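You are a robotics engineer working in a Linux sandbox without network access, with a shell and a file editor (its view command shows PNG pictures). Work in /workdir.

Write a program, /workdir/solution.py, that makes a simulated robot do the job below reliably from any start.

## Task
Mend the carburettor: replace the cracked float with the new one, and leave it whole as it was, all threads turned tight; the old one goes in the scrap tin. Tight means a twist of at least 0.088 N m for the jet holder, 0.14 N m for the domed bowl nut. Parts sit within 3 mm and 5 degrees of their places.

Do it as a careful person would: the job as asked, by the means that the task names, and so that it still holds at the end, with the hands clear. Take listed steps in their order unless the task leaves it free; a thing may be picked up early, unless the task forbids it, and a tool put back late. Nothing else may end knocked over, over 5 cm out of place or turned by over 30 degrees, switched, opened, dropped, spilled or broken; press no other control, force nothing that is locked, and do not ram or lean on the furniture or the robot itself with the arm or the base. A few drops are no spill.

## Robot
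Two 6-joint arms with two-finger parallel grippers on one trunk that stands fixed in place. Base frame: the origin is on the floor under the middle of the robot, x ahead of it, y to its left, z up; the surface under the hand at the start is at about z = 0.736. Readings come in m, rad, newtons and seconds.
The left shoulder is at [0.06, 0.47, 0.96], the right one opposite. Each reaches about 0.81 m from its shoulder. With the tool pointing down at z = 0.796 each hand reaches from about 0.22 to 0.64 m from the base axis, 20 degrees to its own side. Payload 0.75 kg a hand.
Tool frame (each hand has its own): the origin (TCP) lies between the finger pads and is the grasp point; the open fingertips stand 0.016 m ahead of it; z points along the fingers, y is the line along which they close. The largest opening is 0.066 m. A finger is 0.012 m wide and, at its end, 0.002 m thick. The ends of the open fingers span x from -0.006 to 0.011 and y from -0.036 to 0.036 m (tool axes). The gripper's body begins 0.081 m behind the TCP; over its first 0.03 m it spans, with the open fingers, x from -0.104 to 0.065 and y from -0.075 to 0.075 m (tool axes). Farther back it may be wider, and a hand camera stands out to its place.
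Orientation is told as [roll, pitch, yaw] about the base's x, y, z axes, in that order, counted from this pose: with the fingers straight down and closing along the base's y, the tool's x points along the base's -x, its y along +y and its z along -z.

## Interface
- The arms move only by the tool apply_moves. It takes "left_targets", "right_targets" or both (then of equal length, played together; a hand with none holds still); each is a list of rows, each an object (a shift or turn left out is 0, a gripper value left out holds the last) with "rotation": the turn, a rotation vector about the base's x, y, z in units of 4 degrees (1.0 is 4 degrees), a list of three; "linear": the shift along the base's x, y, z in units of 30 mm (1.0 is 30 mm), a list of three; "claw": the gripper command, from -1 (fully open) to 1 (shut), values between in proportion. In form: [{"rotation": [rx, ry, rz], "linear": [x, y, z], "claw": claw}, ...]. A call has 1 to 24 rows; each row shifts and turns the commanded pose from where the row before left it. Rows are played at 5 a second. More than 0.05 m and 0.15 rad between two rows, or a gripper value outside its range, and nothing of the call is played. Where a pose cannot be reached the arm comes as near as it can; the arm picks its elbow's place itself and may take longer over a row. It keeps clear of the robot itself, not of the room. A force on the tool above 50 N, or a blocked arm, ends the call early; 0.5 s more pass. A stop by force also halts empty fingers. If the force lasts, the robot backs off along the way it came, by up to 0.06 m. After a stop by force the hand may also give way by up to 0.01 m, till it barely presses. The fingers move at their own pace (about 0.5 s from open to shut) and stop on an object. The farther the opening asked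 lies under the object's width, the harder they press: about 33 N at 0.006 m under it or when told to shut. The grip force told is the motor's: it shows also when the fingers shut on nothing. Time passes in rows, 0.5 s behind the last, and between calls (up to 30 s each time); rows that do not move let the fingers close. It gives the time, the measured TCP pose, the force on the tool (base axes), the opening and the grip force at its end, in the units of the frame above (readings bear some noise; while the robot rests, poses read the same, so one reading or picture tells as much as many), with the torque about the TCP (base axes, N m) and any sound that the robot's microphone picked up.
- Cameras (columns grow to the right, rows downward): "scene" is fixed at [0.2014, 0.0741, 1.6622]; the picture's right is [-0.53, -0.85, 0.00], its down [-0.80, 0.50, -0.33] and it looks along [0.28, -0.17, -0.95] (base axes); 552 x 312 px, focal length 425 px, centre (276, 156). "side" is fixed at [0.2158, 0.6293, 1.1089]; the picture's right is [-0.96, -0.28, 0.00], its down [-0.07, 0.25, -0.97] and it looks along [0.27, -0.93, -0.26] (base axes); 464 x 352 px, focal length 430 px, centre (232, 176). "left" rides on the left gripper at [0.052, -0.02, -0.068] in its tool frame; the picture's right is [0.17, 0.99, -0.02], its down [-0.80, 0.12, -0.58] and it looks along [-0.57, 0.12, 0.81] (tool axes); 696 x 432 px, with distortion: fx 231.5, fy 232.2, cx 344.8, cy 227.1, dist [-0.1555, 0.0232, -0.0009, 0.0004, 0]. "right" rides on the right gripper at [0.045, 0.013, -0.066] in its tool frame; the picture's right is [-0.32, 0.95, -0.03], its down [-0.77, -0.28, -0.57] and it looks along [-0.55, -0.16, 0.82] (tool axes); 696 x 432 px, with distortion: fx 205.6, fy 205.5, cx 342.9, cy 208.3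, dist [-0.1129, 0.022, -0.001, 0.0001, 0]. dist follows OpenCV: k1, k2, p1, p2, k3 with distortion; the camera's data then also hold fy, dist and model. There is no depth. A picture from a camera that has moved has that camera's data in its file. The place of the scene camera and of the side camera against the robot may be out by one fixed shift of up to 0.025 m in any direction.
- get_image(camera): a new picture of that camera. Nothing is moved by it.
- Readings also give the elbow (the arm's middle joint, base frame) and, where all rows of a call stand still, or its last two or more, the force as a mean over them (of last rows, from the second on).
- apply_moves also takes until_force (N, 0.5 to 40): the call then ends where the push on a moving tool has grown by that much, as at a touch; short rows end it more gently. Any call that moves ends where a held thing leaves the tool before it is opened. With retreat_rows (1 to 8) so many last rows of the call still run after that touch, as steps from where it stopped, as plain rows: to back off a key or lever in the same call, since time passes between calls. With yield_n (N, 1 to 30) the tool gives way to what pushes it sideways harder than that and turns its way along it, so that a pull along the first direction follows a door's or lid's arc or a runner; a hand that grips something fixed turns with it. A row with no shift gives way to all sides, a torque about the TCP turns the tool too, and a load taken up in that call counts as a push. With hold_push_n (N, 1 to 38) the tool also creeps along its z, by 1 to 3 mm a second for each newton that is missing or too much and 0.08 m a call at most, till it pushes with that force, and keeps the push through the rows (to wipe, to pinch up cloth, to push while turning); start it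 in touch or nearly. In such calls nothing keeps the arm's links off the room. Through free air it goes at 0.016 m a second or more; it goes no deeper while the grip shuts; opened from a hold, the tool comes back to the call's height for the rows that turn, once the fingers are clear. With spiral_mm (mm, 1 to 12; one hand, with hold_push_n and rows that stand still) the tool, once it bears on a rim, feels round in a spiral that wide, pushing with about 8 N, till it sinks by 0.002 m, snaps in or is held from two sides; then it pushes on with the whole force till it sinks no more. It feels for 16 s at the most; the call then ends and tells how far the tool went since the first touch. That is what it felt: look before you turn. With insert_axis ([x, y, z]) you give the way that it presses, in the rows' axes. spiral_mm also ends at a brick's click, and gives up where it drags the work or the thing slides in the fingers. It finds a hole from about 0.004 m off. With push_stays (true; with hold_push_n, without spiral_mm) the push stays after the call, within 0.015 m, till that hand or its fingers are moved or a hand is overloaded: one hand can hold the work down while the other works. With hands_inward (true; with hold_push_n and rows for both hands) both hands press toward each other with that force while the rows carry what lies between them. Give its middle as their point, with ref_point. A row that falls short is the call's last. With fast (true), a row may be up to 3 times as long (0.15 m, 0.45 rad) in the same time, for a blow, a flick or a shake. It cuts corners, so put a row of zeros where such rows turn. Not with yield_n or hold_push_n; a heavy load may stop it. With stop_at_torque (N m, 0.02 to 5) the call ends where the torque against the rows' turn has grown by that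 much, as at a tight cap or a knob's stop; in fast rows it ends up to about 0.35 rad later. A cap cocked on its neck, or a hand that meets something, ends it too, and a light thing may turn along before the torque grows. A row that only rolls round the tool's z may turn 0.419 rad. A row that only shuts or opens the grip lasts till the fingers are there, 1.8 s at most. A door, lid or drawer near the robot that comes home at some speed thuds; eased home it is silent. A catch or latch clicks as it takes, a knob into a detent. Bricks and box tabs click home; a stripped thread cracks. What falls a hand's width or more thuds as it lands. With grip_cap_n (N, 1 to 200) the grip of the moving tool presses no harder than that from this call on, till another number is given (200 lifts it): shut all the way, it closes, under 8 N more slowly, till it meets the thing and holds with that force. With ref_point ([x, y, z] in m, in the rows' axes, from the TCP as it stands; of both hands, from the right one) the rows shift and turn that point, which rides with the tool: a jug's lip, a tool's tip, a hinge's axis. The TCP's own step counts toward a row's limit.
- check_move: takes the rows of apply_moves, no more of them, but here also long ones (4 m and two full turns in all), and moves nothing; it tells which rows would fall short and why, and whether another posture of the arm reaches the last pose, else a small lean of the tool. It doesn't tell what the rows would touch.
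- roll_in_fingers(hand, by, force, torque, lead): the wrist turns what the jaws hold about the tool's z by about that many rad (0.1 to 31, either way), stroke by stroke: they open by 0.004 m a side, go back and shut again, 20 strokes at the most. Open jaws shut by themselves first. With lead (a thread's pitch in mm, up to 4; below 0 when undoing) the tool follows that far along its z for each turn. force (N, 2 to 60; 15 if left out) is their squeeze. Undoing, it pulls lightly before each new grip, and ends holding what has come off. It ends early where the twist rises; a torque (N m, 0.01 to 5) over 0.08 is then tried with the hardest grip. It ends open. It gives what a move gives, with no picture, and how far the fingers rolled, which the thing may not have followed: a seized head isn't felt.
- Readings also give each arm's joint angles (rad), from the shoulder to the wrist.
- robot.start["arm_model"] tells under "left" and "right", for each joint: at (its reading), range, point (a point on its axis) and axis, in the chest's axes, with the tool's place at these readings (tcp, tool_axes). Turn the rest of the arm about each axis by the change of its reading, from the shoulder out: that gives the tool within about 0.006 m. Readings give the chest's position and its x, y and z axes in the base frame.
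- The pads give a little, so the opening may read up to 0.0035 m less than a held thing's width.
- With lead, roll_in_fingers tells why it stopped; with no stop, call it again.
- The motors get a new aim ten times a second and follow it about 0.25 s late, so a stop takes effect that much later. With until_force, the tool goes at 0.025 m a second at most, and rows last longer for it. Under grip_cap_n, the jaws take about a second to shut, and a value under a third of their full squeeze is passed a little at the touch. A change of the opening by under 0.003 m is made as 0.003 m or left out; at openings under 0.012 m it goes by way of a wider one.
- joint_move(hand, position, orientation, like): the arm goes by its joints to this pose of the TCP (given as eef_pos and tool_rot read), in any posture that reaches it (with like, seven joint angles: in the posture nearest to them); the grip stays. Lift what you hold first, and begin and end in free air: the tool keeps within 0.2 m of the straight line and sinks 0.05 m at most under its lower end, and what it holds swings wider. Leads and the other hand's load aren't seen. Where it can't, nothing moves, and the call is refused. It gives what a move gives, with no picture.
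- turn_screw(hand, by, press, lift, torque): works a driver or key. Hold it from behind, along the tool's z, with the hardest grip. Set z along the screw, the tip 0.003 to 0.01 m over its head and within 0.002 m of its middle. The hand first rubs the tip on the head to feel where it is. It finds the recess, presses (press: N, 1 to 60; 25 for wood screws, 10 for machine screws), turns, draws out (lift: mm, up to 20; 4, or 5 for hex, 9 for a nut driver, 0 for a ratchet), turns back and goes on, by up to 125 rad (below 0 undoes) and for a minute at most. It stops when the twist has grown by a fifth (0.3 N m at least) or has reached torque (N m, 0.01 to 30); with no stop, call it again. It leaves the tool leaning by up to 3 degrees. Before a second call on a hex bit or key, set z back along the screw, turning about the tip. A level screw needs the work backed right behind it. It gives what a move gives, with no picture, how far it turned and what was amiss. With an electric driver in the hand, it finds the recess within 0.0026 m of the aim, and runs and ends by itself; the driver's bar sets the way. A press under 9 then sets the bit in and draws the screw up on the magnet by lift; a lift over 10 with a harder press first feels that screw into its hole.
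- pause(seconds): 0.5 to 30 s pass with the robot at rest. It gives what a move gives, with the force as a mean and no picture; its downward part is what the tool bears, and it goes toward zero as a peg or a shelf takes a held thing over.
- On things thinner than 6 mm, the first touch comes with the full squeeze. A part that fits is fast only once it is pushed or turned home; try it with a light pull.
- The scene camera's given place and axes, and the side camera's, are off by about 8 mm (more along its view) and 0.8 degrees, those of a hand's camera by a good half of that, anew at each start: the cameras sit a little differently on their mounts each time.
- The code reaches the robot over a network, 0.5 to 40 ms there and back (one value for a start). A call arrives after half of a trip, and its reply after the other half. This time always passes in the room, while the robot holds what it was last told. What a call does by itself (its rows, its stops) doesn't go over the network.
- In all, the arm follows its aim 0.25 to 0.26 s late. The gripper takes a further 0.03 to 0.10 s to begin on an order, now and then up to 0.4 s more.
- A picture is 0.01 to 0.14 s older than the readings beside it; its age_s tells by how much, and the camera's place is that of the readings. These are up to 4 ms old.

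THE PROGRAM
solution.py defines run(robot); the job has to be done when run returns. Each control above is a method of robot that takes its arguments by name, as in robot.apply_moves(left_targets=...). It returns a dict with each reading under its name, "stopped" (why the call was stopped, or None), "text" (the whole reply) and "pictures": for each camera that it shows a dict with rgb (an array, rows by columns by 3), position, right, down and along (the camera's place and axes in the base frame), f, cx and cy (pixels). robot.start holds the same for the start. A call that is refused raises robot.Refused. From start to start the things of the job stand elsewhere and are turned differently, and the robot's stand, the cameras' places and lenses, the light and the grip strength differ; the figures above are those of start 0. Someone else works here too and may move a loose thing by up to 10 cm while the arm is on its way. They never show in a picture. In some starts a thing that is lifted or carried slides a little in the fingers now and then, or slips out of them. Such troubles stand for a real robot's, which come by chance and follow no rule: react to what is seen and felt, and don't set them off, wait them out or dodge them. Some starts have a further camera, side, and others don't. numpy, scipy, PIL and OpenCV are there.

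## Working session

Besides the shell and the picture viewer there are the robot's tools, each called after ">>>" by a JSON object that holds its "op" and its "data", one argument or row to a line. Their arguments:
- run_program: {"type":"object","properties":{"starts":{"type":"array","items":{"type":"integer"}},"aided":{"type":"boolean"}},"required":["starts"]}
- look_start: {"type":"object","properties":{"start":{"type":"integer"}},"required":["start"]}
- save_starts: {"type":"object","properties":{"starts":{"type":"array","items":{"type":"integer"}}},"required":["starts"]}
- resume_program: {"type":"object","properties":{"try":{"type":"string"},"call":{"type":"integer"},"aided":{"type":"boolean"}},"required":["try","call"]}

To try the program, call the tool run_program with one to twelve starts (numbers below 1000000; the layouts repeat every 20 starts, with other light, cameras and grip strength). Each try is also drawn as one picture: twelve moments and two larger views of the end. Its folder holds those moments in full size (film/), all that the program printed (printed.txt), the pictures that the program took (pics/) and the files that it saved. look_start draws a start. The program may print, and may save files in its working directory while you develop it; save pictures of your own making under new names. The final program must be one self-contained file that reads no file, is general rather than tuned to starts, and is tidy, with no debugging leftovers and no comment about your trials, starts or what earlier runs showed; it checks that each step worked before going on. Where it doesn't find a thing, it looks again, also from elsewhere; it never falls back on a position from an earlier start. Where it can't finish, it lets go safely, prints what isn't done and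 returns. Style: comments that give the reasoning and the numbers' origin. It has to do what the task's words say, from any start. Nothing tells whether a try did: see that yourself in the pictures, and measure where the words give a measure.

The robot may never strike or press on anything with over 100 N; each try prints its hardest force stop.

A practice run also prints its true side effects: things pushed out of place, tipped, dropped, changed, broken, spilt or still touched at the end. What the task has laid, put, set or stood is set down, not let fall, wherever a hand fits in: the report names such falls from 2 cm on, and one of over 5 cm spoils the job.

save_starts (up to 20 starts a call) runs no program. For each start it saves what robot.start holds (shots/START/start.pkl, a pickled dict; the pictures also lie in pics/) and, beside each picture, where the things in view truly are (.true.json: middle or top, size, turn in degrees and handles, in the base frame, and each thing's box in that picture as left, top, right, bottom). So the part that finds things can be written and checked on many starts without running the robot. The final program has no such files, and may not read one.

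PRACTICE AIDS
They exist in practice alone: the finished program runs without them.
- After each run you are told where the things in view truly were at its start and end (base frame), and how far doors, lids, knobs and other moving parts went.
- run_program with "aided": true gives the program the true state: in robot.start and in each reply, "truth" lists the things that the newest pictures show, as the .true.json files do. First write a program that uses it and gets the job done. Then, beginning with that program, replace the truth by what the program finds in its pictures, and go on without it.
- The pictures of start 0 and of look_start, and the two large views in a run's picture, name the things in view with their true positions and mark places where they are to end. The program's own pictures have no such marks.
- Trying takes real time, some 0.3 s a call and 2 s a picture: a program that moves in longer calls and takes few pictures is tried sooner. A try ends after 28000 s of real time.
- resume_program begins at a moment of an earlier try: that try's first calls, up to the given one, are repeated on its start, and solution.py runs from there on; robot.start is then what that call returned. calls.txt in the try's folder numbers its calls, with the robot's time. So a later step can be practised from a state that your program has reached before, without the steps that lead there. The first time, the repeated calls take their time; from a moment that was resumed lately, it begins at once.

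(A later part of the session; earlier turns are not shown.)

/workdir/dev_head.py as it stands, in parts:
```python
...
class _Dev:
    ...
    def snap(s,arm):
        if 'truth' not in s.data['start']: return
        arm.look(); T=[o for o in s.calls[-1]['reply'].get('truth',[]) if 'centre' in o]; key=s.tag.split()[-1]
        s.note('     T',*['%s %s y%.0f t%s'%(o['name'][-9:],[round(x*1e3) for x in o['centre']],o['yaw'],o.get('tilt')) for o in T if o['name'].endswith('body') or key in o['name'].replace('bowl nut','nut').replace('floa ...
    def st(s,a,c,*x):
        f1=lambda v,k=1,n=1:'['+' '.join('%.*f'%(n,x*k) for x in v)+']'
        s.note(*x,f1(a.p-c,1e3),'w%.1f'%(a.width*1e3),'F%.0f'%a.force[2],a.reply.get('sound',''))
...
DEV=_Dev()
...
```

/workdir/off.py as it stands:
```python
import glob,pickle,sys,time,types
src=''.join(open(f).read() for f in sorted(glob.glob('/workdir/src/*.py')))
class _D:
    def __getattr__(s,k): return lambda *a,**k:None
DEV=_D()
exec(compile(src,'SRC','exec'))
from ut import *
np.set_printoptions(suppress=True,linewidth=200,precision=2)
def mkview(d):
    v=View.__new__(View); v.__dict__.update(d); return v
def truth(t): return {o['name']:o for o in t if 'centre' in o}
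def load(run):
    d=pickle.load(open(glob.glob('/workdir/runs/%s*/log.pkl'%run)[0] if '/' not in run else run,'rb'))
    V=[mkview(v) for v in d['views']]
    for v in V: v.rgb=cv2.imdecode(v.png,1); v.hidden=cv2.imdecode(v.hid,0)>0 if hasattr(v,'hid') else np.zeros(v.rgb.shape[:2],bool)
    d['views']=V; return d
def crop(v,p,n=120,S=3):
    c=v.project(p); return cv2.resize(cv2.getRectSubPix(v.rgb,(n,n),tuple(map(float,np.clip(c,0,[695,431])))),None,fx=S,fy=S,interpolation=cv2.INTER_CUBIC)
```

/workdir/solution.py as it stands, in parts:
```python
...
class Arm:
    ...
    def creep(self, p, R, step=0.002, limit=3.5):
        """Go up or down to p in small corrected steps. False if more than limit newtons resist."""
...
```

```bash
cd /workdir && sed -n 900,1132p solution.py; grep -n -B2 -A4 "free = arm.creep(above" src/60_job.py
```

```text
                          rims=[(FLOAT_RINGS, "any", ALL), FLOAT_HOLE], proof=0.82),
    "new float": dict(seat=88.5, height=17, radius=22.6, width=45.2, hold=8, rest=1, squeeze=8,
                      rims=[(FLOAT_RINGS[2:], "light", ALL), FLOAT_HOLE], held=[FLOAT_HOLE]),
}


def scaled(rims, mm):
    return [(np.array(rings) * mm, quality, facing) for rings, quality, facing in rims]


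def raised(rims, height):
    return [(rings + [0, height], quality, facing) for rings, quality, facing in rims]


class Part:
    """A part in metres; place is the middle of its underside, on what holds it, home whether it is refitted."""

    def __init__(self, name, mm, seat, height, radius, width, hold, squeeze, rims,
                 marks=(), held=(), fitted=(), falls="side", bore=0, rest=0, turns=0, torque=0, leeway=3, proof=0.6):
        self.name, self.squeeze, self.turns, self.torque, self.proof = name, squeeze, turns, torque, proof
        self.seat, self.height, self.radius, self.width = seat * mm, height * mm, radius * mm, width * mm
        self.hold, self.rest, self.leeway, self.small = hold * mm, rest * mm, leeway * mm, hold < 5
        self.rims, self.marks, self.held = scaled(rims, mm), scaled(marks or rims, mm), scaled(held, mm)
        self.fitted = scaled(fitted or rims[:1], mm)
        self.shape = np.array(FLOAT_RINGS) * mm if "float" in name else self.rims[0][0]
        self.falls, self.bore = falls, bore * mm
        self.opening = min(self.width + 0.014, FULL_OPENING)
        self.place, self.axis, self.on, self.home = None, UP, "stud", False

    def ways_to_lie(self, count):
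        """Where its own top may point after a fall: up, down, or count level directions."""
        return [UP] + [-UP] * ("over" in self.falls) + list(circles([(1, 0)], count)) * ("side" in self.falls)

    def middle(self, axis):
        return UP * (self.height if axis[2] else self.width) / 2

    def solids(self, axis):
        """Corners of its outline and of its bore's upper edge, about the point that it lies on."""
        corners = circles(self.shape, 24) - UP * self.height / 2
        corners = self.middle(axis) + corners @ turn(np.cross(UP, axis) * np.pi / 2).T * (axis[2] or 1)
        return [corners] + [circles([(self.bore, self.height)])] * bool(self.bore)


# ---------------------------------------------------------------- the job

# Fingertip poses for the survey of the right arm (mirrored for the left), all over 4 cm above the tallest part:
# x, y, z, yaw, and the tilts away from the shoulder and across. Varied tilts and yaws bring out the offsets.
SURVEY = [(.36, -.50, .95, -.4, .1, -.1), (.36, -.42, .95, .3, 0, 0), (.42, -.34, .97, .5, .25, 0),
          (.28, -.30, .94, 0, 0, .2), (.36, -.25, .94, -.9, 0, 0), (.42, -.20, .95, .2, 0, -.2),
          (.34, -.18, .94, 1.4, 0, 0), (.34, -.16, .95, 2.4, 0, 0), (.30, -.14, .99, .8, -.2, 0),
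          (.40, -.08, .96, 0, .3, 0), (.28, -.04, .95, -.6, 0, 0), (.33, 0, .96, .5, .3, .15),
          (.30, .06, .97, -.1, .45, -.15)]
SIXTH = np.pi / 3           # a hexagon's period
PITCH = 0.001               # of both threads
ROLL_END = 2.93             # the last joint's range is 3.05 rad either way
SIDE_LIMIT = 0.5            # a wall may stand by the bench: the hands go out little farther than the shoulders
TRUNK_FRONT = 0.135         # nearer than this x, the robot holds its hands off its own frame
HARD_GRIP = 33              # N, all that the gripper has
PAD_MIDDLE = 0.002          # the pads lie this far along the tool's x; at their edge, a round part is squeezed out
MOST_LEAN = np.radians(46)  # leaning farther, the gripper's body would meet the table before the fingers do


class Job:
    """What is known of the bench, and the steps of the repair.

    foot is the carburettor's place on the table, mm the length of one of its drawing's millimetres,
    main the arm nearer to it, and working the arm that is over the bench.
    """

    def __init__(self, robot):
        self.arms = [Arm(robot, "right"), Arm(robot, "left")]
        self.working, self.last_round = None, None

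    # ------------------------------------------------------------ getting to know the scene

    def stand_by(self, arm):
        place = arm.kin.shoulder * LEVEL + [0.24, 0, 0.99]
        arm.jump(arm.posture(place, arm.attitude(place)) - arm.offsets)

    def scan(self, arm, shift):
        """One hand's pictures from the survey poses, all moved by shift."""
        mirror, views = 1 if arm.side == "right" else -1, []
        back = norm(arm.stand_back(FINGERS_DOWN, 0.2, 0.07))
        # A narrow lens leaves gaps, so it takes a second row of pictures on its way home, from farther back.
        for (x, y, z, yaw, lean, sway), back in [(pose, 0) for pose in SURVEY] + [
                (pose, back) for pose in SURVEY[::-1] if back > 0.04]:
            place = (np.array([x, y, z]) + shift) * [1, mirror, 1]
            outward = unit((place - arm.kin.shoulder) * LEVEL)
            R = turn(lean * np.cross(outward, UP) + sway * mirror * outward) @ turn(UP * yaw * mirror) @ FINGERS_DOWN
            arm.glide(place - back * outward, R, pace=0.03, rest=4)
            views.append(arm.look())
        self.stand_by(arm)
        return views

    def survey(self):
        """Calibrate both arms and find all things; if anything is missed, look again from other places."""
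        for shift in ((0, 0, 0), (0.02, 0, 0.02), (-0.03, 0.02, 0.01)):
            self.withdraw()
            try:
                views = {arm: self.scan(arm, shift) for arm in self.arms}
                self.find_body(views)
                self.find_things(views)
                return self.feel_heights(self.main)
            except Trouble as trouble:
                missed = trouble
        raise missed

    def find_body(self, views):
        """Calibrate the arms, find the carburettor and its size, and choose the main arm."""
        found = {}
        for arm in self.arms:
            calibrate(arm, views[arm])
            found[arm] = find_carburettor(views[arm], arm.table)
        surest = max(found.values(), key=lambda option: option[0])[1]
        self.main = main = min(self.arms, key=lambda arm: norm((surest - arm.kin.shoulder) * LEVEL))
        (score, middle), self.table, close = found[main], main.table, None
        if score < 0.3:
            raise Trouble("the carburettor was not found")
        # The pictures cannot tell the first joint's offset, so each arm sees the room up to 3 cm (3 degrees) aside.
        # The main arm's view counts. Finds that lie farther apart than both errors together are not the same thing.
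        for arm in self.arms:
            apart = (middle - found[arm][1]) * LEVEL
            shift = apart * (found[arm][0] > 0.3 and norm(apart) < 0.06) + UP * (main.table - arm.table)
            arm.shift_frame(shift)
            for view in views[arm]:
                view.C = view.C + shift
        for _ in range(3):
            self.mm, self.foot = (middle[2] - self.table) / WASHER_MIDDLE, np.r_[middle[:2], self.table]
            close = close or self.walk_round(main)
            middle, share = fit(close, scaled(WASHER_EDGE, self.mm), middle, [0.005, 0.005, 0.01, 0.0005], reach=0.005)
        if share < 0.4 or not 0.00085 < self.mm < 0.00115:
            raise Trouble("the carburettor's washer was not recognised")

    def size_parts(self):
        """Make the parts at the present scale, all on their seats; gives the new float, which is not."""
        self.parts = {name: Part(name, self.mm, **sizes) for name, sizes in PARTS.items()}
        for part in self.parts.values():
            part.place = self.seat(part)
        return self.parts["new float"]

    def find_things(self, views):
        """Find the scrap tin, the new float, the board that it lies on, and the free room."""
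        score, self.tin, _ = max((find_tin(seen, self.foot, 0.35, TIN_SIZE * self.mm) for seen in views.values()),
                                 key=lambda found: found[0])
        if score < 0.4:
            raise Trouble("the scrap tin was not found")
        new, middle = self.size_parts(), np.array([0.38, self.foot[1], self.table + BOARD_SIZE[2] * self.mm])
        places, scores, seen = max(((*search(seen[::2], new.rims, middle, 0.4, 0.003), seen)
                                    for seen in views.values()), key=lambda found: found[1].max())
        new.place, new.on = places[scores.argmax()], "table"
        if scores.max() < 0.65:
            raise Trouble("the new float was not found")
        self.board = Plan(seen, middle[2]).board(new.place, BOARD_SIZE * self.mm)
        spots, rooms = zip(*(Plan(seen, self.table).room() for seen in views.values()))
        self.lay_out(spots[0], np.max(rooms, axis=0))

    def lay_out(self, spots, room):
        """Map each spot's distance from the nearest edge or pin (room for a part), and the leaflet's height."""
        centre, yaw, size = self.board
        beyond = outside(spots, *self.board)
        # A pin stands up to 4 cm in from each corner of the board.
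        from_pins = norm((np.abs((spots - centre) @ turn(UP * yaw)) - size / 2) * LEVEL) - 0.04
        self.room = np.where(beyond < 0, np.minimum(-beyond, from_pins), np.minimum(beyond, room))
        self.spots = spots + (beyond < 0)[..., None] * UP * size[2]
        # What is not wood behind the other things is the leaflet; it rises 14 mm for each 10 from its front edge.
        paper = (room == 0) & (spots[..., 0] > self.foot[0] + 0.12) & (beyond > 0.02) & (norm(spots - self.tin) > 0.1)
        self.leaflet = np.minimum(0.014 * np.maximum.accumulate(paper).cumsum(0), 0.22)

    def touch(self, arm, place):
        """The height at which the shut fingertips meet something near a place."""
        R = arm.attitude(place)
        self.travel(arm, arm.within_reach(place + 0.02 * UP, R, 0.25), R)
        arm.grip(15)
        if arm.creep(place - 0.014 * UP, R, step=0.0015) or arm.p[2] > place[2] + 0.007:
            raise Trouble("the fingers do not feel things at the height where the camera saw them")
        felt = arm.p.copy()
        arm.bear(0)
        arm.creep(felt + 0.012 * UP, R, step=0.004, limit=8)
        return felt[2]

    def feel_heights(self, arm):
        """Touch the nut and the table. The pictures leave heights unsure by some millimetres, and the
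        slanted hand camera turns each of those into half a millimetre sideways."""
        seen, new_place = self.table + WASHER_MIDDLE * self.mm, self.parts["new float"].place
        top = self.touch(arm, self.foot + UP * NUT_TOP * self.mm)
        spot = self.parking_spot(arm, self.parts["jet holder"], 0.0)
        shift = (self.touch(arm, spot) - spot[2]) * UP
        self.foot, self.tin, self.spots = self.foot + shift, self.tin + shift, self.spots + shift
        self.table = self.foot[2]
        self.mm = (top - self.table) / NUT_TOP
        new = self.size_parts()
        new.place, new.on = new_place + shift, "table"
        # What the camera still gets wrong at the washer is its own place along the fingers.
        arm.mount = arm.mount[0] + UP * (seen - self.table - WASHER_MIDDLE * self.mm), arm.mount[1]
        for other in self.arms:
            other.shift_frame(shift * (other is not arm))

    # ------------------------------------------------------------ looking closely

    def seat(self, part):
        return self.foot + UP * part.seat

    def walk_round(self, arm, lean=0.0):
        """Three pictures of the carburettor from different sides, so that one-sided errors cancel."""
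        if self.last_round and self.last_round[-1].motors is arm.motors and not lean:
            return self.last_round          # the hand has not moved since
        above, views = self.foot + UP * (NUT_TOP * self.mm + 0.02), []
        for spin in (0.5, -0.5, 0.0) if lean else (2.1, -2.1, 0.0):
            R = arm.attitude(self.foot, spin, lean)
            self.travel(arm, arm.within_reach(above + arm.stand_back(R, 0.09, 0.035), R, 0.25), R, FULL_OPENING)
            views.append(arm.look())
        self.last_round = None if lean else views
        return views

    def landmark(self):
        """The rims by which the body is known in its present state."""
        if self.parts["bowl"].on != "stud":
            return scaled(GASKET, self.mm)
        if self.parts["domed nut"].on == "stud":
            return raised(scaled(WASHER_EDGE, self.mm), WASHER_MIDDLE * self.mm)
        return scaled([(STUD_RINGS, "not red" if self.parts["washer"].on == "stud" else "brass", FAR)], self.mm)

    def body_in(self, views, radius):
        """The body's foot in these views, or None if it is not within radius of where it stood."""
        score, foot = pinpoint(views, self.landmark(), self.foot, radius)
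        return foot if score > 0.55 else None

    def locate_body(self, arm, lean=0.0):
        """The body stands loose and may have shifted. Only the main arm's view counts; the other's is laid onto it."""
        for _ in range(3):
            views = self.walk_round(arm, lean)
            foot = next((at for radius in (0.02, 0.12) for at in [self.body_in(views, radius)] if at is not None), None)
            if foot is not None:
641-        """Lift the held part clear of the stud. False if it resists, since a harder pull would lift the body."""
642-        above = self.foot + UP * (STUD_TOP * self.mm + 0.01)
643:        free = arm.creep(above, R, step=0.003, limit=4.5)
644-        DEV.st(arm, above, "drawn", free)  #dev
645-        DEV.snap(arm)  #dev
646-        return free
647-
```

```bash
cd /workdir && python3 - <<'E'
p='src/60_job.py'
s=open(p).read()
a='''        free = arm.creep(above, R, step=0.003, limit=4.5)
        DEV.st(arm, above, "drawn", free)  #dev
        DEV.snap(arm)  #dev
        return free
'''
assert a in s
s=s.replace(a,'''        return arm.creep(above, R, step=0.003, limit=4.5)
''')
open(p,'w').write(s)
E
python3 build.py final && python3 -c "import solution" && wc -l solution.py && awk 'length>120{print FILENAME": "FNR": "length}' solution.py; grep -n -i "DEV\|truth\|open(\|pickle\|start [0-9]\|trial\b" solution.py; python3 -m pyflakes solution.py 2>&1 | head; cp solution.py solution_final_a.py; df -h /workdir | tail -1; free -m
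```

```text
1785 lines
1785 solution.py
145:        trial = np.linspace(0, 9, 91)
146:        widest = trial[1 + trial * (3 * k1 + trial * (5 * k2 + trial * 7 * k3)) < 0.1].min(initial=9.0)
python3.13: No module named pyflakes
/dev/vda        252G   11G   71G  13% /
               total        used        free      shared  buff/cache   available
Mem:            3984         449        3420          13         390        3534
Swap:              0           0           0
```

```bash
cd /workdir && sed -i 's/\btrial\b/spans/g' src/10_core.py && python3 build.py final && python3 -c "import solution" && sed -n 143,148p solution.py && cp solution.py solution_final_a.py
```

```text
1785 lines
        k1, k2, p1, p2, k3 = self.dist
        # Past the angle where it stops growing, the lens polynomial would fold points back into the picture.
        spans = np.linspace(0, 9, 91)
        widest = spans[1 + spans * (3 * k1 + spans * (5 * k2 + spans * 7 * k3)) < 0.1].min(initial=9.0)
        r2 = np.minimum(x * x + y * y, widest)
        gain = 1 + r2 * (k1 + r2 * (k2 + r2 * k3))
```

>>> {"op": "run_program", "data": {
  "starts": [420,423,425,427,428,432,433,437,438,439]
}}

```text
start 420: the program ran to its end; ended at 3187 s after 2716 calls; force stops 0; side effects: none; picture: runs/036_start420/film.png
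truly, at the start (base frame, m): carburettor body middle [0.418, -0.059, 0.809], turned -107.0 degrees; float middle [0.272, -0.254, 0.752], turned -121.0 degrees; float bowl middle [0.418, -0.059, 0.846], turned -107.0 degrees; red fibre washer middle [0.418, -0.059, 0.872], turned -107.0 degrees; domed bowl nut middle [0.418, -0.059, 0.881], turned -107.0 degrees; scrap tin top [0.491, 0.059, 0.74], turned -85.0 degrees; carburettor parts board middle [0.321, -0.283, 0.744], turned -104.0 degrees; scrap tin middle [0.491, 0.059, 0.749], turned -85.0 degrees; carburettor leaflet middle [0.729, -0.12, 0.868], turned -101.0 degrees
truly, at the end (base frame, m): carburettor body middle [0.419, -0.063, 0.809], turned -110.0 degrees; float middle [0.419, -0.063, 0.833], turned -118.0 degrees; float bowl middle [0.419, -0.063, 0.846], turned -110.0 degrees; red fibre washer middle [0.419, -0.063, 0.872], turned -113.0 degrees; domed bowl nut middle [0.419, -0.063, 0.881], turned 13.0 degrees; cracked float middle [0.495, 0.055, 0.748], turned -110.0 degrees; scrap tin top [0.491, 0.059, 0.74], turned -85.0 degrees; carburettor parts board middle [0.321, -0.283, 0.744], turned -104.0 degrees

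start 423: the program ran to its end; ended at 3930 s after 3375 calls; force stops 0; side effects: none; picture: runs/036_start423/film.png
truly, at the start (base frame, m): carburettor body middle [0.327, 0.028, 0.806], turned -111.0 degrees; float middle [0.286, -0.176, 0.75], turned 71.0 degrees; float bowl middle [0.327, 0.028, 0.844], turned -111.0 degrees; red fibre washer middle [0.327, 0.028, 0.87], turned -111.0 degrees; domed bowl nut middle [0.327, 0.028, 0.879], turned -111.0 degrees; scrap tin top [0.376, 0.204, 0.737], turned -72.0 degrees; carburettor parts board middle [0.337, -0.197, 0.741], turned -93.0 degrees; carburettor leaflet middle [0.633, 0.04, 0.866], turned -90.0 degrees; scrap tin middle [0.376, 0.204, 0.746], turned -72.0 degrees
truly, at the end (base frame, m): carburettor body middle [0.32, 0.03, 0.806], turned -118.0 degrees; float middle [0.321, 0.03, 0.83], turned 71.0 degrees; float bowl middle [0.321, 0.029, 0.844], turned -117.0 degrees; red fibre washer middle [0.32, 0.03, 0.87], turned -130.0 degrees; domed bowl nut middle [0.32, 0.03, 0.879], turned -93.0 degrees; cracked float middle [0.38, 0.202, 0.746], turned -91.0 degrees; scrap tin top [0.377, 0.204, 0.737], turned -72.0 degrees; scrap tin middle [0.377, 0.204, 0.746], turned -72.0 degrees; carburettor parts board middle [0.337, -0.197, 0.741], turned -93.0 degrees

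start 425: the program ran to its end; ended at 3276 s after 2769 calls; force stops 0; side effects: none; picture: runs/036_start425/film.png
truly, at the start (base frame, m): carburettor body middle [0.318, -0.075, 0.809], turned -87.0 degrees; float middle [0.287, -0.24, 0.754], turned 175.0 degrees; float bowl middle [0.318, -0.075, 0.846], turned -87.0 degrees; red fibre washer middle [0.318, -0.075, 0.871], turned -87.0 degrees; domed bowl nut middle [0.318, -0.075, 0.88], turned -87.0 degrees; scrap tin top [0.383, 0.067, 0.742], turned -66.0 degrees; scrap tin middle [0.383, 0.067, 0.75], turned -66.0 degrees; carburettor parts board middle [0.318, -0.271, 0.746], turned -95.0 degrees; carburettor leaflet middle [0.668, -0.164, 0.871], turned -84.0 degrees
truly, at the end (base frame, m): carburettor body middle [0.32, -0.084, 0.809], turned -95.0 degrees; float middle [0.32, -0.083, 0.833], turned -163.0 degrees; float bowl middle [0.319, -0.084, 0.846], turned -94.0 degrees; red fibre washer middle [0.32, -0.083, 0.871], turned -95.0 degrees; domed bowl nut middle [0.32, -0.084, 0.88], turned -88.0 degrees; cracked float middle [0.384, 0.064, 0.75], turned -73.0 degrees; scrap tin top [0.383, 0.067, 0.742], turned -66.0 degrees; carburettor parts board middle [0.321, -0.27, 0.746], turned -95.0 degrees

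start 427: the program ran to its end; ended at 3124 s after 2764 calls; force stops 0; side effects: none; picture: runs/036_start427/film.png
truly, at the start (base frame, m): carburettor body middle [0.338, 0.016, 0.807], turned -63.0 degrees; float middle [0.369, -0.182, 0.753], turned 152.0 degrees; float bowl middle [0.338, 0.016, 0.842], turned -63.0 degrees; red fibre washer middle [0.338, 0.016, 0.867], turned -63.0 degrees; domed bowl nut middle [0.338, 0.016, 0.876], turned -63.0 degrees; scrap tin top [0.474, 0.079, 0.742], turned -78.0 degrees; scrap tin middle [0.474, 0.079, 0.75], turned -78.0 degrees; carburettor parts board middle [0.442, -0.23, 0.745], turned -87.0 degrees
truly, at the end (base frame, m): carburettor body middle [0.328, 0.029, 0.807], turned -68.0 degrees; float bowl middle [0.329, 0.029, 0.842], turned -71.0 degrees; red fibre washer middle [0.328, 0.029, 0.867], turned -71.0 degrees; domed bowl nut middle [0.328, 0.029, 0.876], turned 114.0 degrees; cracked float middle [0.476, 0.079, 0.75], turned -28.0 degrees; scrap tin top [0.473, 0.08, 0.742], turned -78.0 degrees; carburettor parts board middle [0.443, -0.229, 0.745], turned -87.0 degrees

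start 428: the program ran to its end; ended at 3612 s after 3103 calls; force stops 0; side effects: none; picture: runs/036_start428/film.png
truly, at the start (base frame, m): carburettor body middle [0.371, 0.011, 0.818], turned -85.0 degrees; float middle [0.402, -0.224, 0.763], turned -49.0 degrees; float bowl middle [0.371, 0.011, 0.855], turned -85.0 degrees; red fibre washer middle [0.371, 0.011, 0.881], turned -85.0 degrees; domed bowl nut middle [0.371, 0.011, 0.89], turned -85.0 degrees; scrap tin top [0.44, 0.175, 0.751], turned -39.0 degrees; scrap tin middle [0.44, 0.175, 0.759], turned -39.0 degrees; carburettor parts board middle [0.447, -0.18, 0.755], turned -75.0 degrees
truly, at the end (base frame, m): carburettor body middle [0.372, 0.016, 0.818], turned -82.0 degrees; float middle [0.372, 0.017, 0.842], turned -26.0 degrees; float bowl middle [0.372, 0.016, 0.855], turned -88.0 degrees; red fibre washer middle [0.372, 0.015, 0.881], turned -78.0 degrees; domed bowl nut middle [0.372, 0.016, 0.89], turned 1.0 degrees; cracked float middle [0.44, 0.177, 0.759], turned -66.0 degrees; scrap tin top [0.441, 0.175, 0.751], turned -39.0 degrees; scrap tin middle [0.441, 0.175, 0.759], turned -39.0 degrees; carburettor parts board middle [0.447, -0.18, 0.755], turned -75.0 degrees

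start 432: the program ran to its end; ended at 3260 s after 2866 calls; force stops 0; side effects: none; picture: runs/036_start432/film.png
truly, at the start (base frame, m): carburettor body middle [0.389, -0.08, 0.815], turned -106.0 degrees; float middle [0.275, -0.209, 0.758], turned 126.0 degrees; float bowl middle [0.389, -0.08, 0.852], turned -106.0 degrees; red fibre washer middle [0.389, -0.08, 0.878], turned -106.0 degrees; domed bowl nut middle [0.389, -0.08, 0.887], turned -106.0 degrees; scrap tin top [0.413, 0.06, 0.745], turned -70.0 degrees; carburettor parts board middle [0.263, -0.278, 0.75], turned -102.0 degrees; scrap tin middle [0.413, 0.06, 0.753], turned -70.0 degrees; carburettor leaflet middle [0.687, -0.12, 0.874], turned -84.0 degrees
truly, at the end (base frame, m): carburettor body middle [0.377, -0.094, 0.815], turned -110.0 degrees; float middle [0.378, -0.095, 0.838], turned 119.0 degrees; baffle plate middle [0.377, -0.094, 0.854], turned -114.0 degrees; float bowl middle [0.377, -0.094, 0.852], turned -110.0 degrees; red fibre washer middle [0.378, -0.094, 0.878], turned -118.0 degrees; domed bowl nut middle [0.377, -0.094, 0.887], turned -141.0 degrees; cracked float middle [0.418, 0.059, 0.754], turned -94.0 degrees; scrap tin top [0.415, 0.059, 0.745], turned -70.0 degrees; carburettor parts board middle [0.263, -0.277, 0.75], turned -102.0 degrees

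start 433: the program ran to its end; ended at 862 s after 650 calls; force stops 0; side effects: none; picture: runs/036_start433/film.png
truly, at the start (base frame, m): carburettor body middle [0.478, -0.074, 0.806], turned -81.0 degrees; float middle [0.447, -0.289, 0.75], turned 30.0 degrees; float bowl middle [0.478, -0.074, 0.843], turned -81.0 degrees; red fibre washer middle [0.478, -0.074, 0.869], turned -81.0 degrees; domed bowl nut middle [0.478, -0.074, 0.878], turned -81.0 degrees; scrap tin top [0.464, 0.076, 0.738], turned -89.0 degrees; scrap tin middle [0.464, 0.076, 0.747], turned -89.0 degrees; carburettor parts board middle [0.499, -0.296, 0.742], turned -82.0 degrees
truly, at the end (base frame, m): carburettor body middle [0.48, -0.076, 0.806], turned -84.0 degrees; float middle [0.447, -0.289, 0.75], turned 30.0 degrees; float bowl middle [0.48, -0.076, 0.843], turned -84.0 degrees; red fibre washer middle [0.48, -0.076, 0.869], turned -82.0 degrees; domed bowl nut middle [0.153, -0.101, 0.054], turned 105.0 degrees; scrap tin top [0.464, 0.076, 0.738], turned -89.0 degrees; carburettor parts board middle [0.499, -0.296, 0.742], turned -82.0 degrees
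Stopped: the domed nut cannot be found. Not done: domed nut to the table, washer to the table, bowl to the table, jet holder to the table, baffle to the table, cracked float to the tin, new float to the stud, baffle to the stud, jet holder to the stud, bowl to the stud, washer to the stud, domed nut to the stud.

start 437: the program ran to its end; ended at 3095 s after 2613 calls; force stops 0; side effects: none; picture: runs/036_start437/film.png
truly, at the start (base frame, m): carburettor body middle [0.312, 0.14, 0.817], turned -70.0 degrees; float middle [0.33, -0.017, 0.764], turned 51.0 degrees; float bowl middle [0.312, 0.14, 0.852], turned -70.0 degrees; red fibre washer middle [0.312, 0.14, 0.876], turned -70.0 degrees; domed bowl nut middle [0.312, 0.14, 0.885], turned -70.0 degrees; scrap tin top [0.342, 0.279, 0.753], turned -73.0 degrees; scrap tin middle [0.342, 0.279, 0.762], turned -73.0 degrees
truly, at the end (base frame, m): carburettor body middle [0.311, 0.141, 0.817], turned -71.0 degrees; float middle [0.311, 0.141, 0.839], turned 58.0 degrees; float bowl middle [0.311, 0.141, 0.852], turned -70.0 degrees; red fibre washer middle [0.311, 0.141, 0.876], turned -76.0 degrees; domed bowl nut middle [0.311, 0.141, 0.885], turned -121.0 degrees; cracked float middle [0.342, 0.279, 0.761], turned 35.0 degrees; scrap tin top [0.344, 0.278, 0.753], turned -72.0 degrees; scrap tin middle [0.344, 0.278, 0.762], turned -72.0 degrees

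start 438: the program ran to its end; ended at 3307 s after 2839 calls; force stops 0; side effects: none; picture: runs/036_start438/film.png
truly, at the start (base frame, m): carburettor body middle [0.328, 0.002, 0.8], turned -86.0 degrees; float middle [0.383, -0.324, 0.746], turned -82.0 degrees; float bowl middle [0.328, 0.002, 0.835], turned -86.0 degrees; red fibre washer middle [0.328, 0.002, 0.859], turned -86.0 degrees; domed bowl nut middle [0.328, 0.002, 0.868], turned -86.0 degrees; scrap tin top [0.51, 0.049, 0.735], turned -121.0 degrees; carburettor parts board middle [0.44, -0.296, 0.738], turned -90.0 degrees; scrap tin middle [0.51, 0.049, 0.743], turned -121.0 degrees; carburettor leaflet middle [0.733, -0.064, 0.863], turned -95.0 degrees
truly, at the end (base frame, m): carburettor body middle [0.32, 0.016, 0.8], turned -97.0 degrees; float middle [0.32, 0.016, 0.822], turned -57.0 degrees; float bowl middle [0.32, 0.015, 0.835], turned -94.0 degrees; red fibre washer middle [0.32, 0.015, 0.859], turned -94.0 degrees; domed bowl nut middle [0.32, 0.016, 0.868], turned -77.0 degrees; cracked float middle [0.512, 0.048, 0.743], turned -68.0 degrees; scrap tin top [0.51, 0.049, 0.735], turned -121.0 degrees; carburettor parts board middle [0.44, -0.296, 0.738], turned -90.0 degrees

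start 439: the program ran to its end; ended at 3035 s after 2578 calls; force stops 0; side effects: none; picture: runs/036_start439/film.png
truly, at the start (base frame, m): carburettor body middle [0.33, -0.07, 0.814], turned -116.0 degrees; float middle [0.31, -0.337, 0.76], turned 14.0 degrees; float bowl middle [0.33, -0.07, 0.849], turned -116.0 degrees; red fibre washer middle [0.33, -0.07, 0.874], turned -116.0 degrees; domed bowl nut middle [0.33, -0.07, 0.883], turned -116.0 degrees; scrap tin top [0.465, 0.043, 0.748], turned -97.0 degrees; scrap tin middle [0.465, 0.043, 0.756], turned -97.0 degrees; carburettor parts board middle [0.353, -0.365, 0.752], turned -96.0 degrees; carburettor leaflet middle [0.736, -0.074, 0.877], turned -110.0 degrees
truly, at the end (base frame, m): carburettor body middle [0.33, -0.072, 0.814], turned -118.0 degrees; float middle [0.33, -0.072, 0.837], turned 41.0 degrees; float bowl middle [0.33, -0.072, 0.849], turned -116.0 degrees; red fibre washer middle [0.33, -0.073, 0.874], turned -115.0 degrees; jet holder middle [0.33, -0.072, 0.86], turned 74.0 degrees; domed bowl nut middle [0.33, -0.072, 0.883], turned 110.0 degrees; cracked float middle [0.468, 0.041, 0.756], turned -99.0 degrees; scrap tin top [0.465, 0.043, 0.748], turned -97.0 degrees; carburettor parts board middle [0.353, -0.365, 0.752], turned -96.0 degrees
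```

```bash
cd /workdir && ls runs/036_start433 && cat calls.py && grep -n -i "left the tool\|thud\|sound\|click\|crack" runs/036_start*/calls.txt | cut -c1-260 | head -40; sed -n 1,3p runs/036_start433/calls.txt | cut -c1-600
```

```text
calls.txt
film
film.png
pics
printed.txt
solution.py
from off import *
d=pickle.load(open(glob.glob("runs/%s*/log.pkl"%sys.argv[1])[0],"rb")); a,b=int(sys.argv[2]),int(sys.argv[3]); ref=None
f1=lambda v,k=1,n=1:'['+' '.join('%.*f'%(n,x*k) for x in v)+']'
for i in range(a,min(b,len(d['calls'])),int(sys.argv[4]) if len(sys.argv)>4 else 1):
    k=d['calls'][i]
    if 'p' not in k: continue
    p=k['p']
    if ref is None: ref=p; print('ref',f1(ref,1e3))
    print(i+1,f1(p-ref,1e3),'t',f1(k['R'][:2,2],57.3),'r%.2f w%.1f g%.0f'%(k['q'][5],k['w']*1e3,k['g']),'F',f1(k['f']),'%.2f'%k['m'][2],f1(k['lag'][:3],1e3,0),(k['reply']['stopped'] or '')[30:60])
1 1.7 s joint_move
2 3.4 s joint_move
3 5.8 s apply_moves
```

View /workdir/runs/036_start433/film.png

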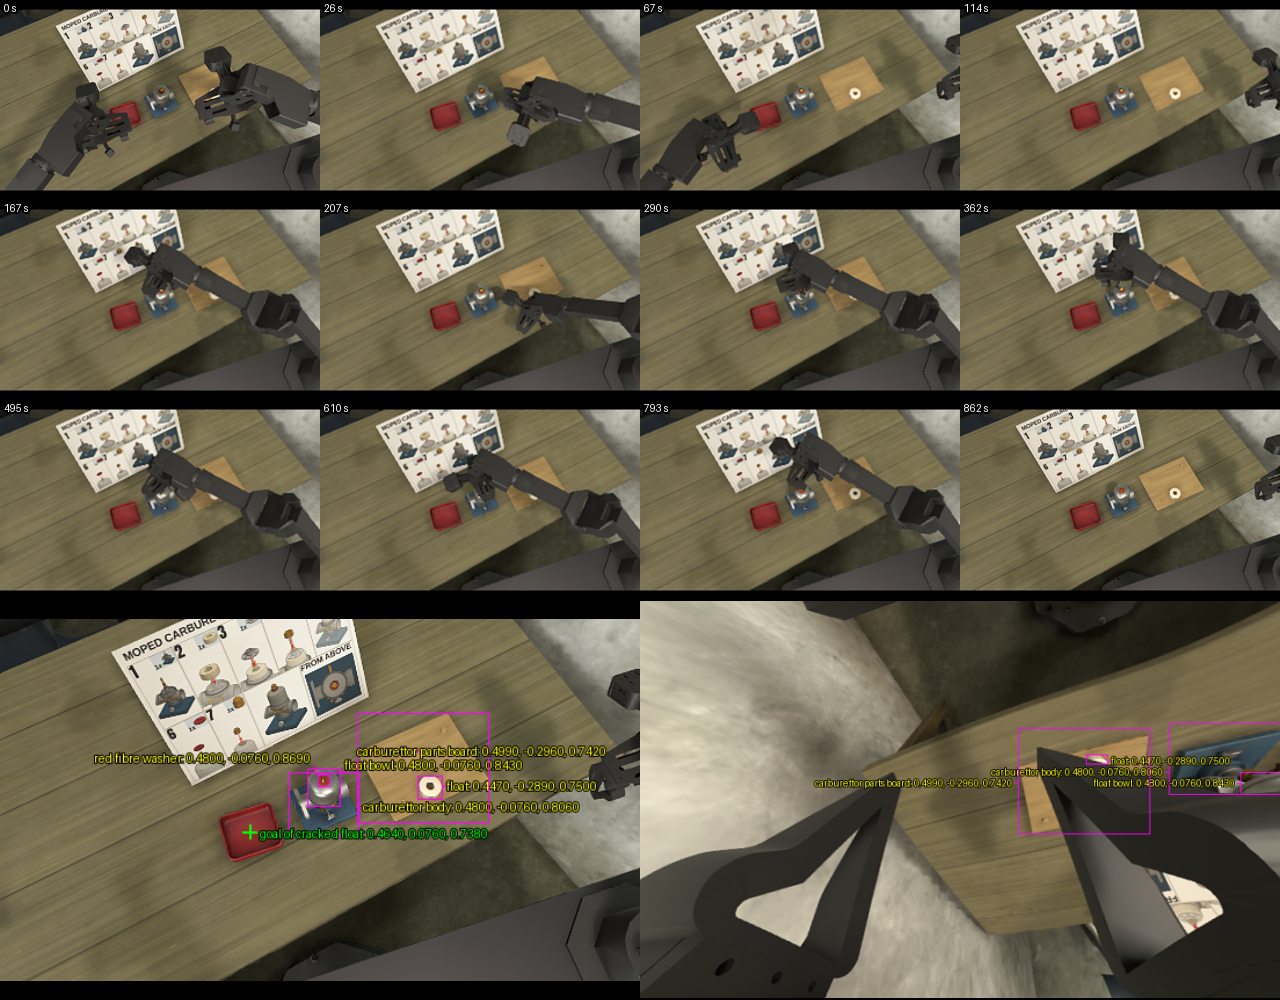

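```bash
cd /workdir && ls runs/036_start433/pics | grep png | tail -40; grep -n "get_image\|joint_move" runs/036_start433/calls.txt | tail -70 | cut -d: -f2 | tr '\n' ';'
```

```text
068_left.png
083_right.png
088_right.png
094_right.png
181_right.png
189_right.png
193_right.png
231_right.png
233_right.png
287_right.png
292_right.png
296_right.png
336_right.png
338_right.png
370_right.png
372_right.png
414_right.png
416_right.png
435_right.png
437_right.png
478_right.png
480_right.png
501_right.png
503_right.png
532_right.png
534_right.png
544_right.png
546_right.png
560_right.png
562_right.png
623_right.png
628_right.png
634_right.png
639_right.png
650_right.png
658_right.png
671_right.png
682_right.png
691_right.png
697_right.png
39 60.5 s get_image;41 63.6 s get_image;43 67.1 s get_image;45 70.0 s get_image;47 74.4 s get_image;49 77.5 s get_image;51 80.8 s get_image;53 84.8 s get_image;55 88.3 s get_image;56 90.4 s joint_move;63 124.0 s joint_move;67 126.9 s get_image;71 135.7 s get_image;76 142.6 s get_image;110 193.2 s joint_move;152 238.9 s joint_move;155 241.1 s get_image;162 252.7 s get_image;166 258.6 s get_image;201 300.1 s get_image;203 303.4 s get_image;204 304.2 s joint_move;240 338.7 s joint_move;254 356.4 s get_image;258 365.2 s get_image;262 371.2 s get_image;300 412.6 s get_image;302 415.9 s get_image;303 416.7 s joint_move;332 452.5 s get_image;334 455.8 s get_image;335 456.6 s joint_move;374 501.5 s get_image;376 504.8 s get_image;377 505.6 s joint_move;394 530.7 s get_image;396 534.0 s get_image;397 534.8 s joint_move;435 579.5 s get_image;437 582.8 s get_image;438 583.6 s joint_move;457 610.5 s get_image;459 613.8 s get_image;460 614.6 s joint_move;487 648.5 s get_image;489 651.9 s get_image;490 652.7 s joint_move;499 670.5 s get_image;501 673.8 s get_image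;502 674.6 s joint_move;514 695.0 s get_image;516 698.3 s get_image;517 699.1 s joint_move;575 764.2 s get_image;580 773.9 s get_image;586 781.6 s get_image;591 785.5 s get_image;596 793.7 s joint_move;601 797.5 s get_image;605 805.2 s joint_move;609 808.1 s get_image;614 816.3 s joint_move;622 822.9 s get_image;627 831.1 s joint_move;632 834.9 s get_image;635 841.9 s joint_move;641 846.6 s get_image;644 853.3 s joint_move;647 855.3 s get_image;650 862.5 s joint_move;
```

```bash
cd /workdir && sed -n 485,580p runs/036_start433/calls.txt | awk '{printf "%s:%s%s ", $1,$2,($4=="apply_moves"?"":$4)}'; python3 - <<'E'
from PIL import Image, ImageDraw
names="231 233 336 338 501 503 532 534 544 546 560 562 623 628 634 639".split()
W=Image.new("RGB",(4*360,4*280))
for i,n in enumerate(names):
    im=Image.open(f"runs/036_start433/pics/{n}_right.png")
    w,h=im.size
    c=im.crop((w//2-135,h//2-125,w//2+135,h//2+85)).resize((360,280),Image.LANCZOS)
    ImageDraw.Draw(c).text((3,3),n,fill="yellow")
    W.paste(c,((i%4)*360,(i//4)*280))
W.save("/tmp/m433.png")
E
```

```text
485:646.0 486:648.5 487:648.5get_image 488:651.9 489:651.9get_image 490:652.7joint_move 491:653.8 492:655.9 493:656.8 494:662.2 495:665.9 496:666.8 497:668.0 498:670.5 499:670.5get_image 500:673.8 501:673.8get_image 502:674.6joint_move 503:675.7 504:677.8 505:678.7 506:679.6 507:680.5 508:685.8 509:689.5 510:690.4 511:691.3 512:692.4 513:695.0 514:695.0get_image 515:698.3 516:698.3get_image 517:699.1joint_move 518:700.0 519:700.9 520:701.8 521:702.7 522:703.6 523:704.5 524:705.5 525:706.4 526:707.3 527:708.2 528:709.1 529:710.0 530:710.9 531:711.8 532:712.7 533:713.6 534:714.5 535:715.6 536:716.5 537:717.4 538:718.3 539:719.2 540:720.2 541:721.1 542:722.0 543:723.1 544:725.4 545:726.7 546:727.6 547:728.7 548:731.0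 549:732.1 550:733.2 551:735.3 552:736.4 553:737.4 554:738.2 555:739.2 556:740.1 557:741.0 558:742.1 559:744.2 560:745.3 561:746.2 562:747.1 563:748.0 564:748.9 565:749.8 566:750.7 567:751.6 568:752.5 569:757.9 570:760.4 571:761.3 572:762.2 573:763.1 574:764.2 575:764.2get_image 576:769.5 577:771.9 578:772.8 579:773.9 580:773.9get_image 
```

View /tmp/m433.png

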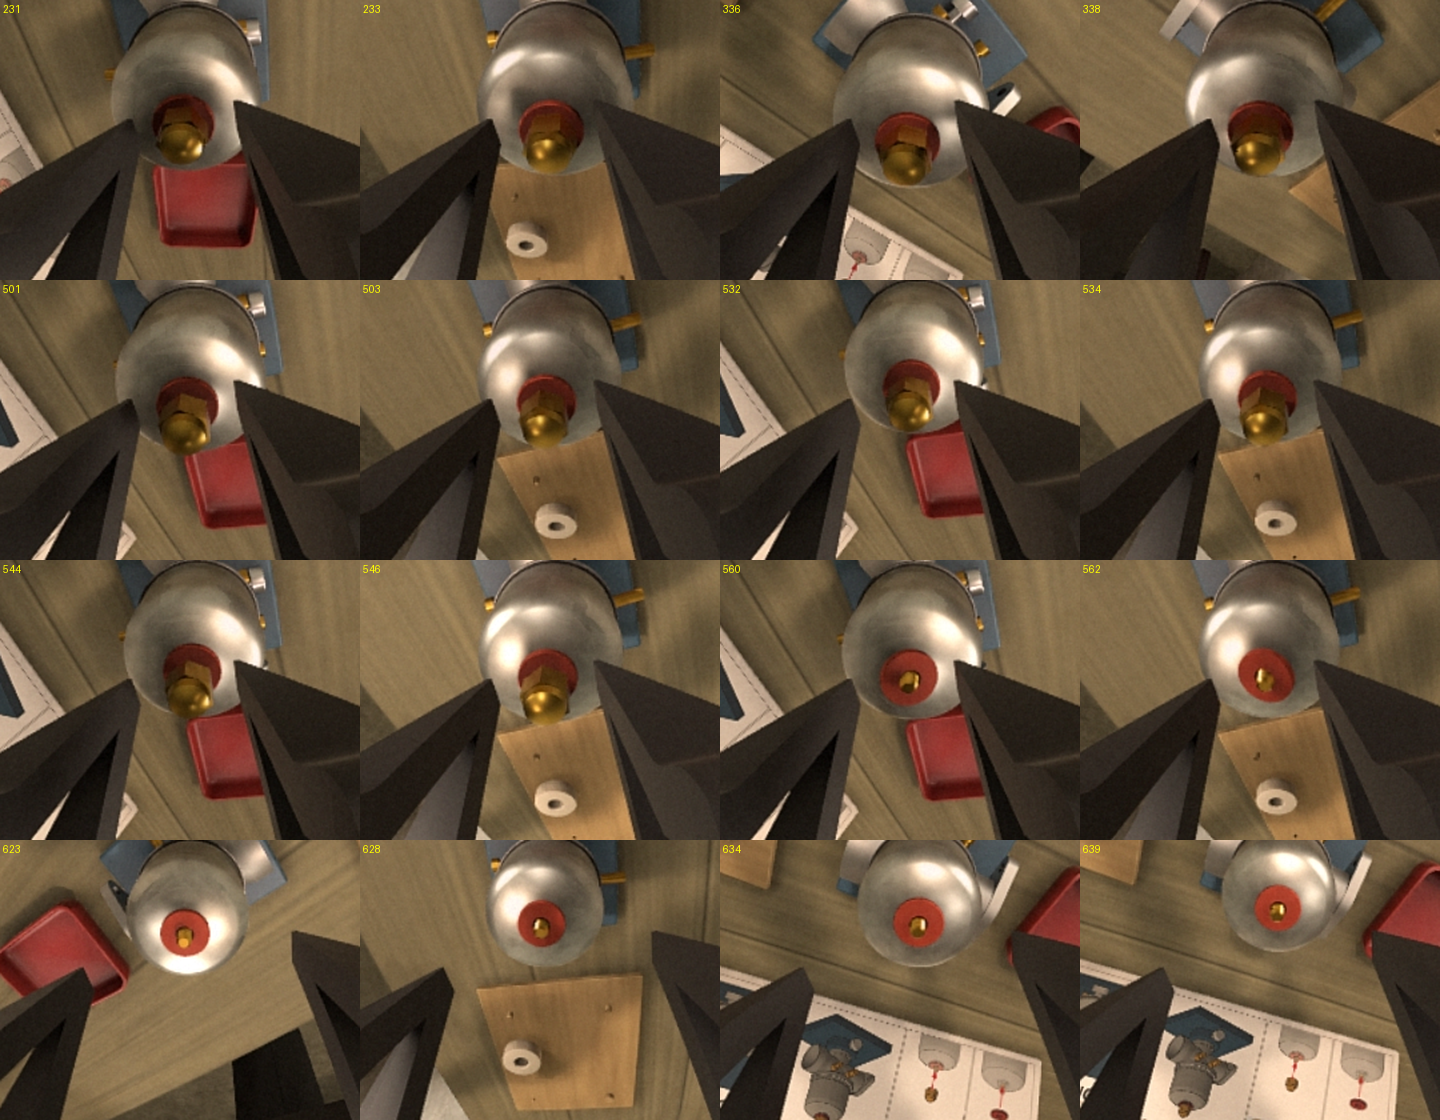

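```bash
cd /workdir && cat > probe.py <<'E'
def run(robot):
    s = robot.start
    print(s["text"][:900])
    r = robot.get_image(camera="right")
    for t in r.get("truth", []):
        if any(k in str(t.get("name")) for k in ("nut", "washer", "body")):
            print(t)
E
cp probe.py solution.py
```

```text
(no output)
```

>>> {"op": "resume_program", "data": {
  "try": "036_start433",
  "call": 511,
  "aided": true
}}

```text
start 433: the program ran to its end; ended at 691 s after 1 calls; force stops 0; side effects: carb nut is still touched; picture: runs/037_start433/film.png
truly, at the start (base frame, m): carburettor body middle [0.478, -0.074, 0.806], turned -81.0 degrees; float middle [0.447, -0.289, 0.75], turned 30.0 degrees; float bowl middle [0.478, -0.074, 0.843], turned -81.0 degrees; red fibre washer middle [0.478, -0.074, 0.869], turned -81.0 degrees; domed bowl nut middle [0.478, -0.074, 0.878], turned -81.0 degrees; scrap tin top [0.464, 0.076, 0.738], turned -89.0 degrees; scrap tin middle [0.464, 0.076, 0.747], turned -89.0 degrees; carburettor parts board middle [0.499, -0.296, 0.742], turned -82.0 degrees
truly, at the end (base frame, m): carburettor body middle [0.482, -0.075, 0.806], turned -84.0 degrees; float middle [0.447, -0.289, 0.75], turned 30.0 degrees; float bowl middle [0.482, -0.075, 0.843], turned -84.0 degrees; red fibre washer middle [0.482, -0.076, 0.869], turned -84.0 degrees; domed bowl nut middle [0.483, -0.075, 0.893], turned -178.0 degrees; scrap tin top [0.464, 0.076, 0.738], turned -89.0 degrees; scrap tin middle [0.464, 0.076, 0.747], turned -89.0 degrees; carburettor leaflet middle [0.735, -0.019, 0.867], turned -78.0 degrees; carburettor parts board middle [0.499, -0.296, 0.742], turned -82.0 degrees
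clock: 691.3
left_eef_pos: [0.3015, 0.4698, 0.998]
left_tool_rot: [0.002, 0.021, 0.002]
left_contact_force: [-0.4, -0.8, -0.2]
left_moment: [0.06, -0.07, 0.01]
left_gripper_width: 0.066
left_grip_force: 0.1
left_joint angles: [0.002, -0.351, 0.0, 2.138, -0.002, 1.375, 0.003]
left_elbow: [0.013, 0.47, 1.2619]
right_eef_pos: [0.484, -0.078, 0.9041]
right_tool_rot: [-0.023, -0.017, -2.622]
right_contact_force: [-6.8, -7.1, -1.7]
right_moment: [0.07, -0.11, 0.02]
right_gripper_width: 0.0131
right_grip_force: 19.5
right_joint angles: [0.737, 0.965, 0.0, 0.531, 0.026, 1.656, -2.923]
right_elbow: [0.2681, -0.2812, 1.0819]
right joints allow a turn about the tool's z of: [5.934, 0.0]
chest position: [0.0003, 0.0, 0.96]
chest axes: [[1.0, 0.0, 0.0], [0.0, 1.0, 0.0], [0.0, 0.0, 1.0]]
{'name': 'carburettor body', 'centre': [0.482, -0.075, 0.806], 'size': [0.108, 0.098, 0.145], 'yaw': -84.0, 'tilt': 0, 'foot_top_z': [0.734, 0.879]}
{'name': 'red fibre washer', 'centre': [0.482, -0.076, 0.869], 'size': [0.021, 0.021, 0.003], 'yaw': -84.0, 'tilt': 0, 'foot_top_z': [0.868, 0.871]}
{'name': 'domed bowl nut', 'centre': [0.483, -0.075, 0.893], 'size': [0.014, 0.016, 0.015], 'yaw': -178.0, 'tilt': 1, 'foot_top_z': [0.885, 0.9]}
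```

>>> {"op": "resume_program", "data": {
  "try": "036_start433",
  "call": 509,
  "aided": true
}}

```text
start 433: the program ran to its end; ended at 690 s after 1 calls; force stops 0; side effects: carb nut is still touched; picture: runs/038_start433/film.png
truly, at the start (base frame, m): carburettor body middle [0.478, -0.074, 0.806], turned -81.0 degrees; float middle [0.447, -0.289, 0.75], turned 30.0 degrees; float bowl middle [0.478, -0.074, 0.843], turned -81.0 degrees; red fibre washer middle [0.478, -0.074, 0.869], turned -81.0 degrees; domed bowl nut middle [0.478, -0.074, 0.878], turned -81.0 degrees; scrap tin top [0.464, 0.076, 0.738], turned -89.0 degrees; scrap tin middle [0.464, 0.076, 0.747], turned -89.0 degrees; carburettor parts board middle [0.499, -0.296, 0.742], turned -82.0 degrees
truly, at the end (base frame, m): carburettor body middle [0.482, -0.075, 0.806], turned -84.0 degrees; float middle [0.447, -0.289, 0.75], turned 30.0 degrees; float bowl middle [0.482, -0.075, 0.843], turned -84.0 degrees; red fibre washer middle [0.482, -0.076, 0.869], turned -84.0 degrees; domed bowl nut middle [0.483, -0.075, 0.889], turned -178.0 degrees; scrap tin top [0.464, 0.076, 0.738], turned -89.0 degrees; scrap tin middle [0.464, 0.076, 0.747], turned -89.0 degrees; carburettor leaflet middle [0.735, -0.019, 0.867], turned -78.0 degrees; carburettor parts board middle [0.499, -0.296, 0.742], turned -82.0 degrees
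clock: 689.5
left_eef_pos: [0.3015, 0.4698, 0.998]
left_tool_rot: [0.002, 0.021, 0.002]
left_contact_force: [-0.4, -0.8, -0.2]
left_moment: [0.06, -0.07, 0.01]
left_gripper_width: 0.066
left_grip_force: 0.1
left_joint angles: [0.002, -0.351, 0.0, 2.138, -0.002, 1.375, 0.003]
left_elbow: [0.013, 0.47, 1.2619]
right_eef_pos: [0.4841, -0.078, 0.9007]
right_tool_rot: [-0.023, -0.017, -2.622]
right_contact_force: [0.1, -1.0, 0.1]
right_moment: [-0.04, 0.08, 0.01]
right_gripper_width: 0.0131
right_grip_force: 19.5
right_joint angles: [0.737, 0.965, 0.0, 0.545, 0.026, 1.644, -2.923]
right_elbow: [0.2681, -0.2812, 1.0819]
right joints allow a turn about the tool's z of: [5.934, 0.0]
chest position: [0.0003, 0.0, 0.96]
chest axes: [[1.0, 0.0, 0.0], [0.0, 1.0, 0.0], [0.0, 0.0, 1.0]]
{'name': 'carburettor body', 'centre': [0.482, -0.075, 0.806], 'size': [0.108, 0.098, 0.145], 'yaw': -84.0, 'tilt': 0, 'foot_top_z': [0.734, 0.879]}
{'name': 'red fibre washer', 'centre': [0.482, -0.076, 0.869], 'size': [0.021, 0.021, 0.003], 'yaw': -84.0, 'tilt': 0, 'foot_top_z': [0.868, 0.871]}
{'name': 'domed bowl nut', 'centre': [0.483, -0.075, 0.889], 'size': [0.014, 0.016, 0.015], 'yaw': -178.0, 'tilt': 1, 'foot_top_z': [0.881, 0.897]}
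```

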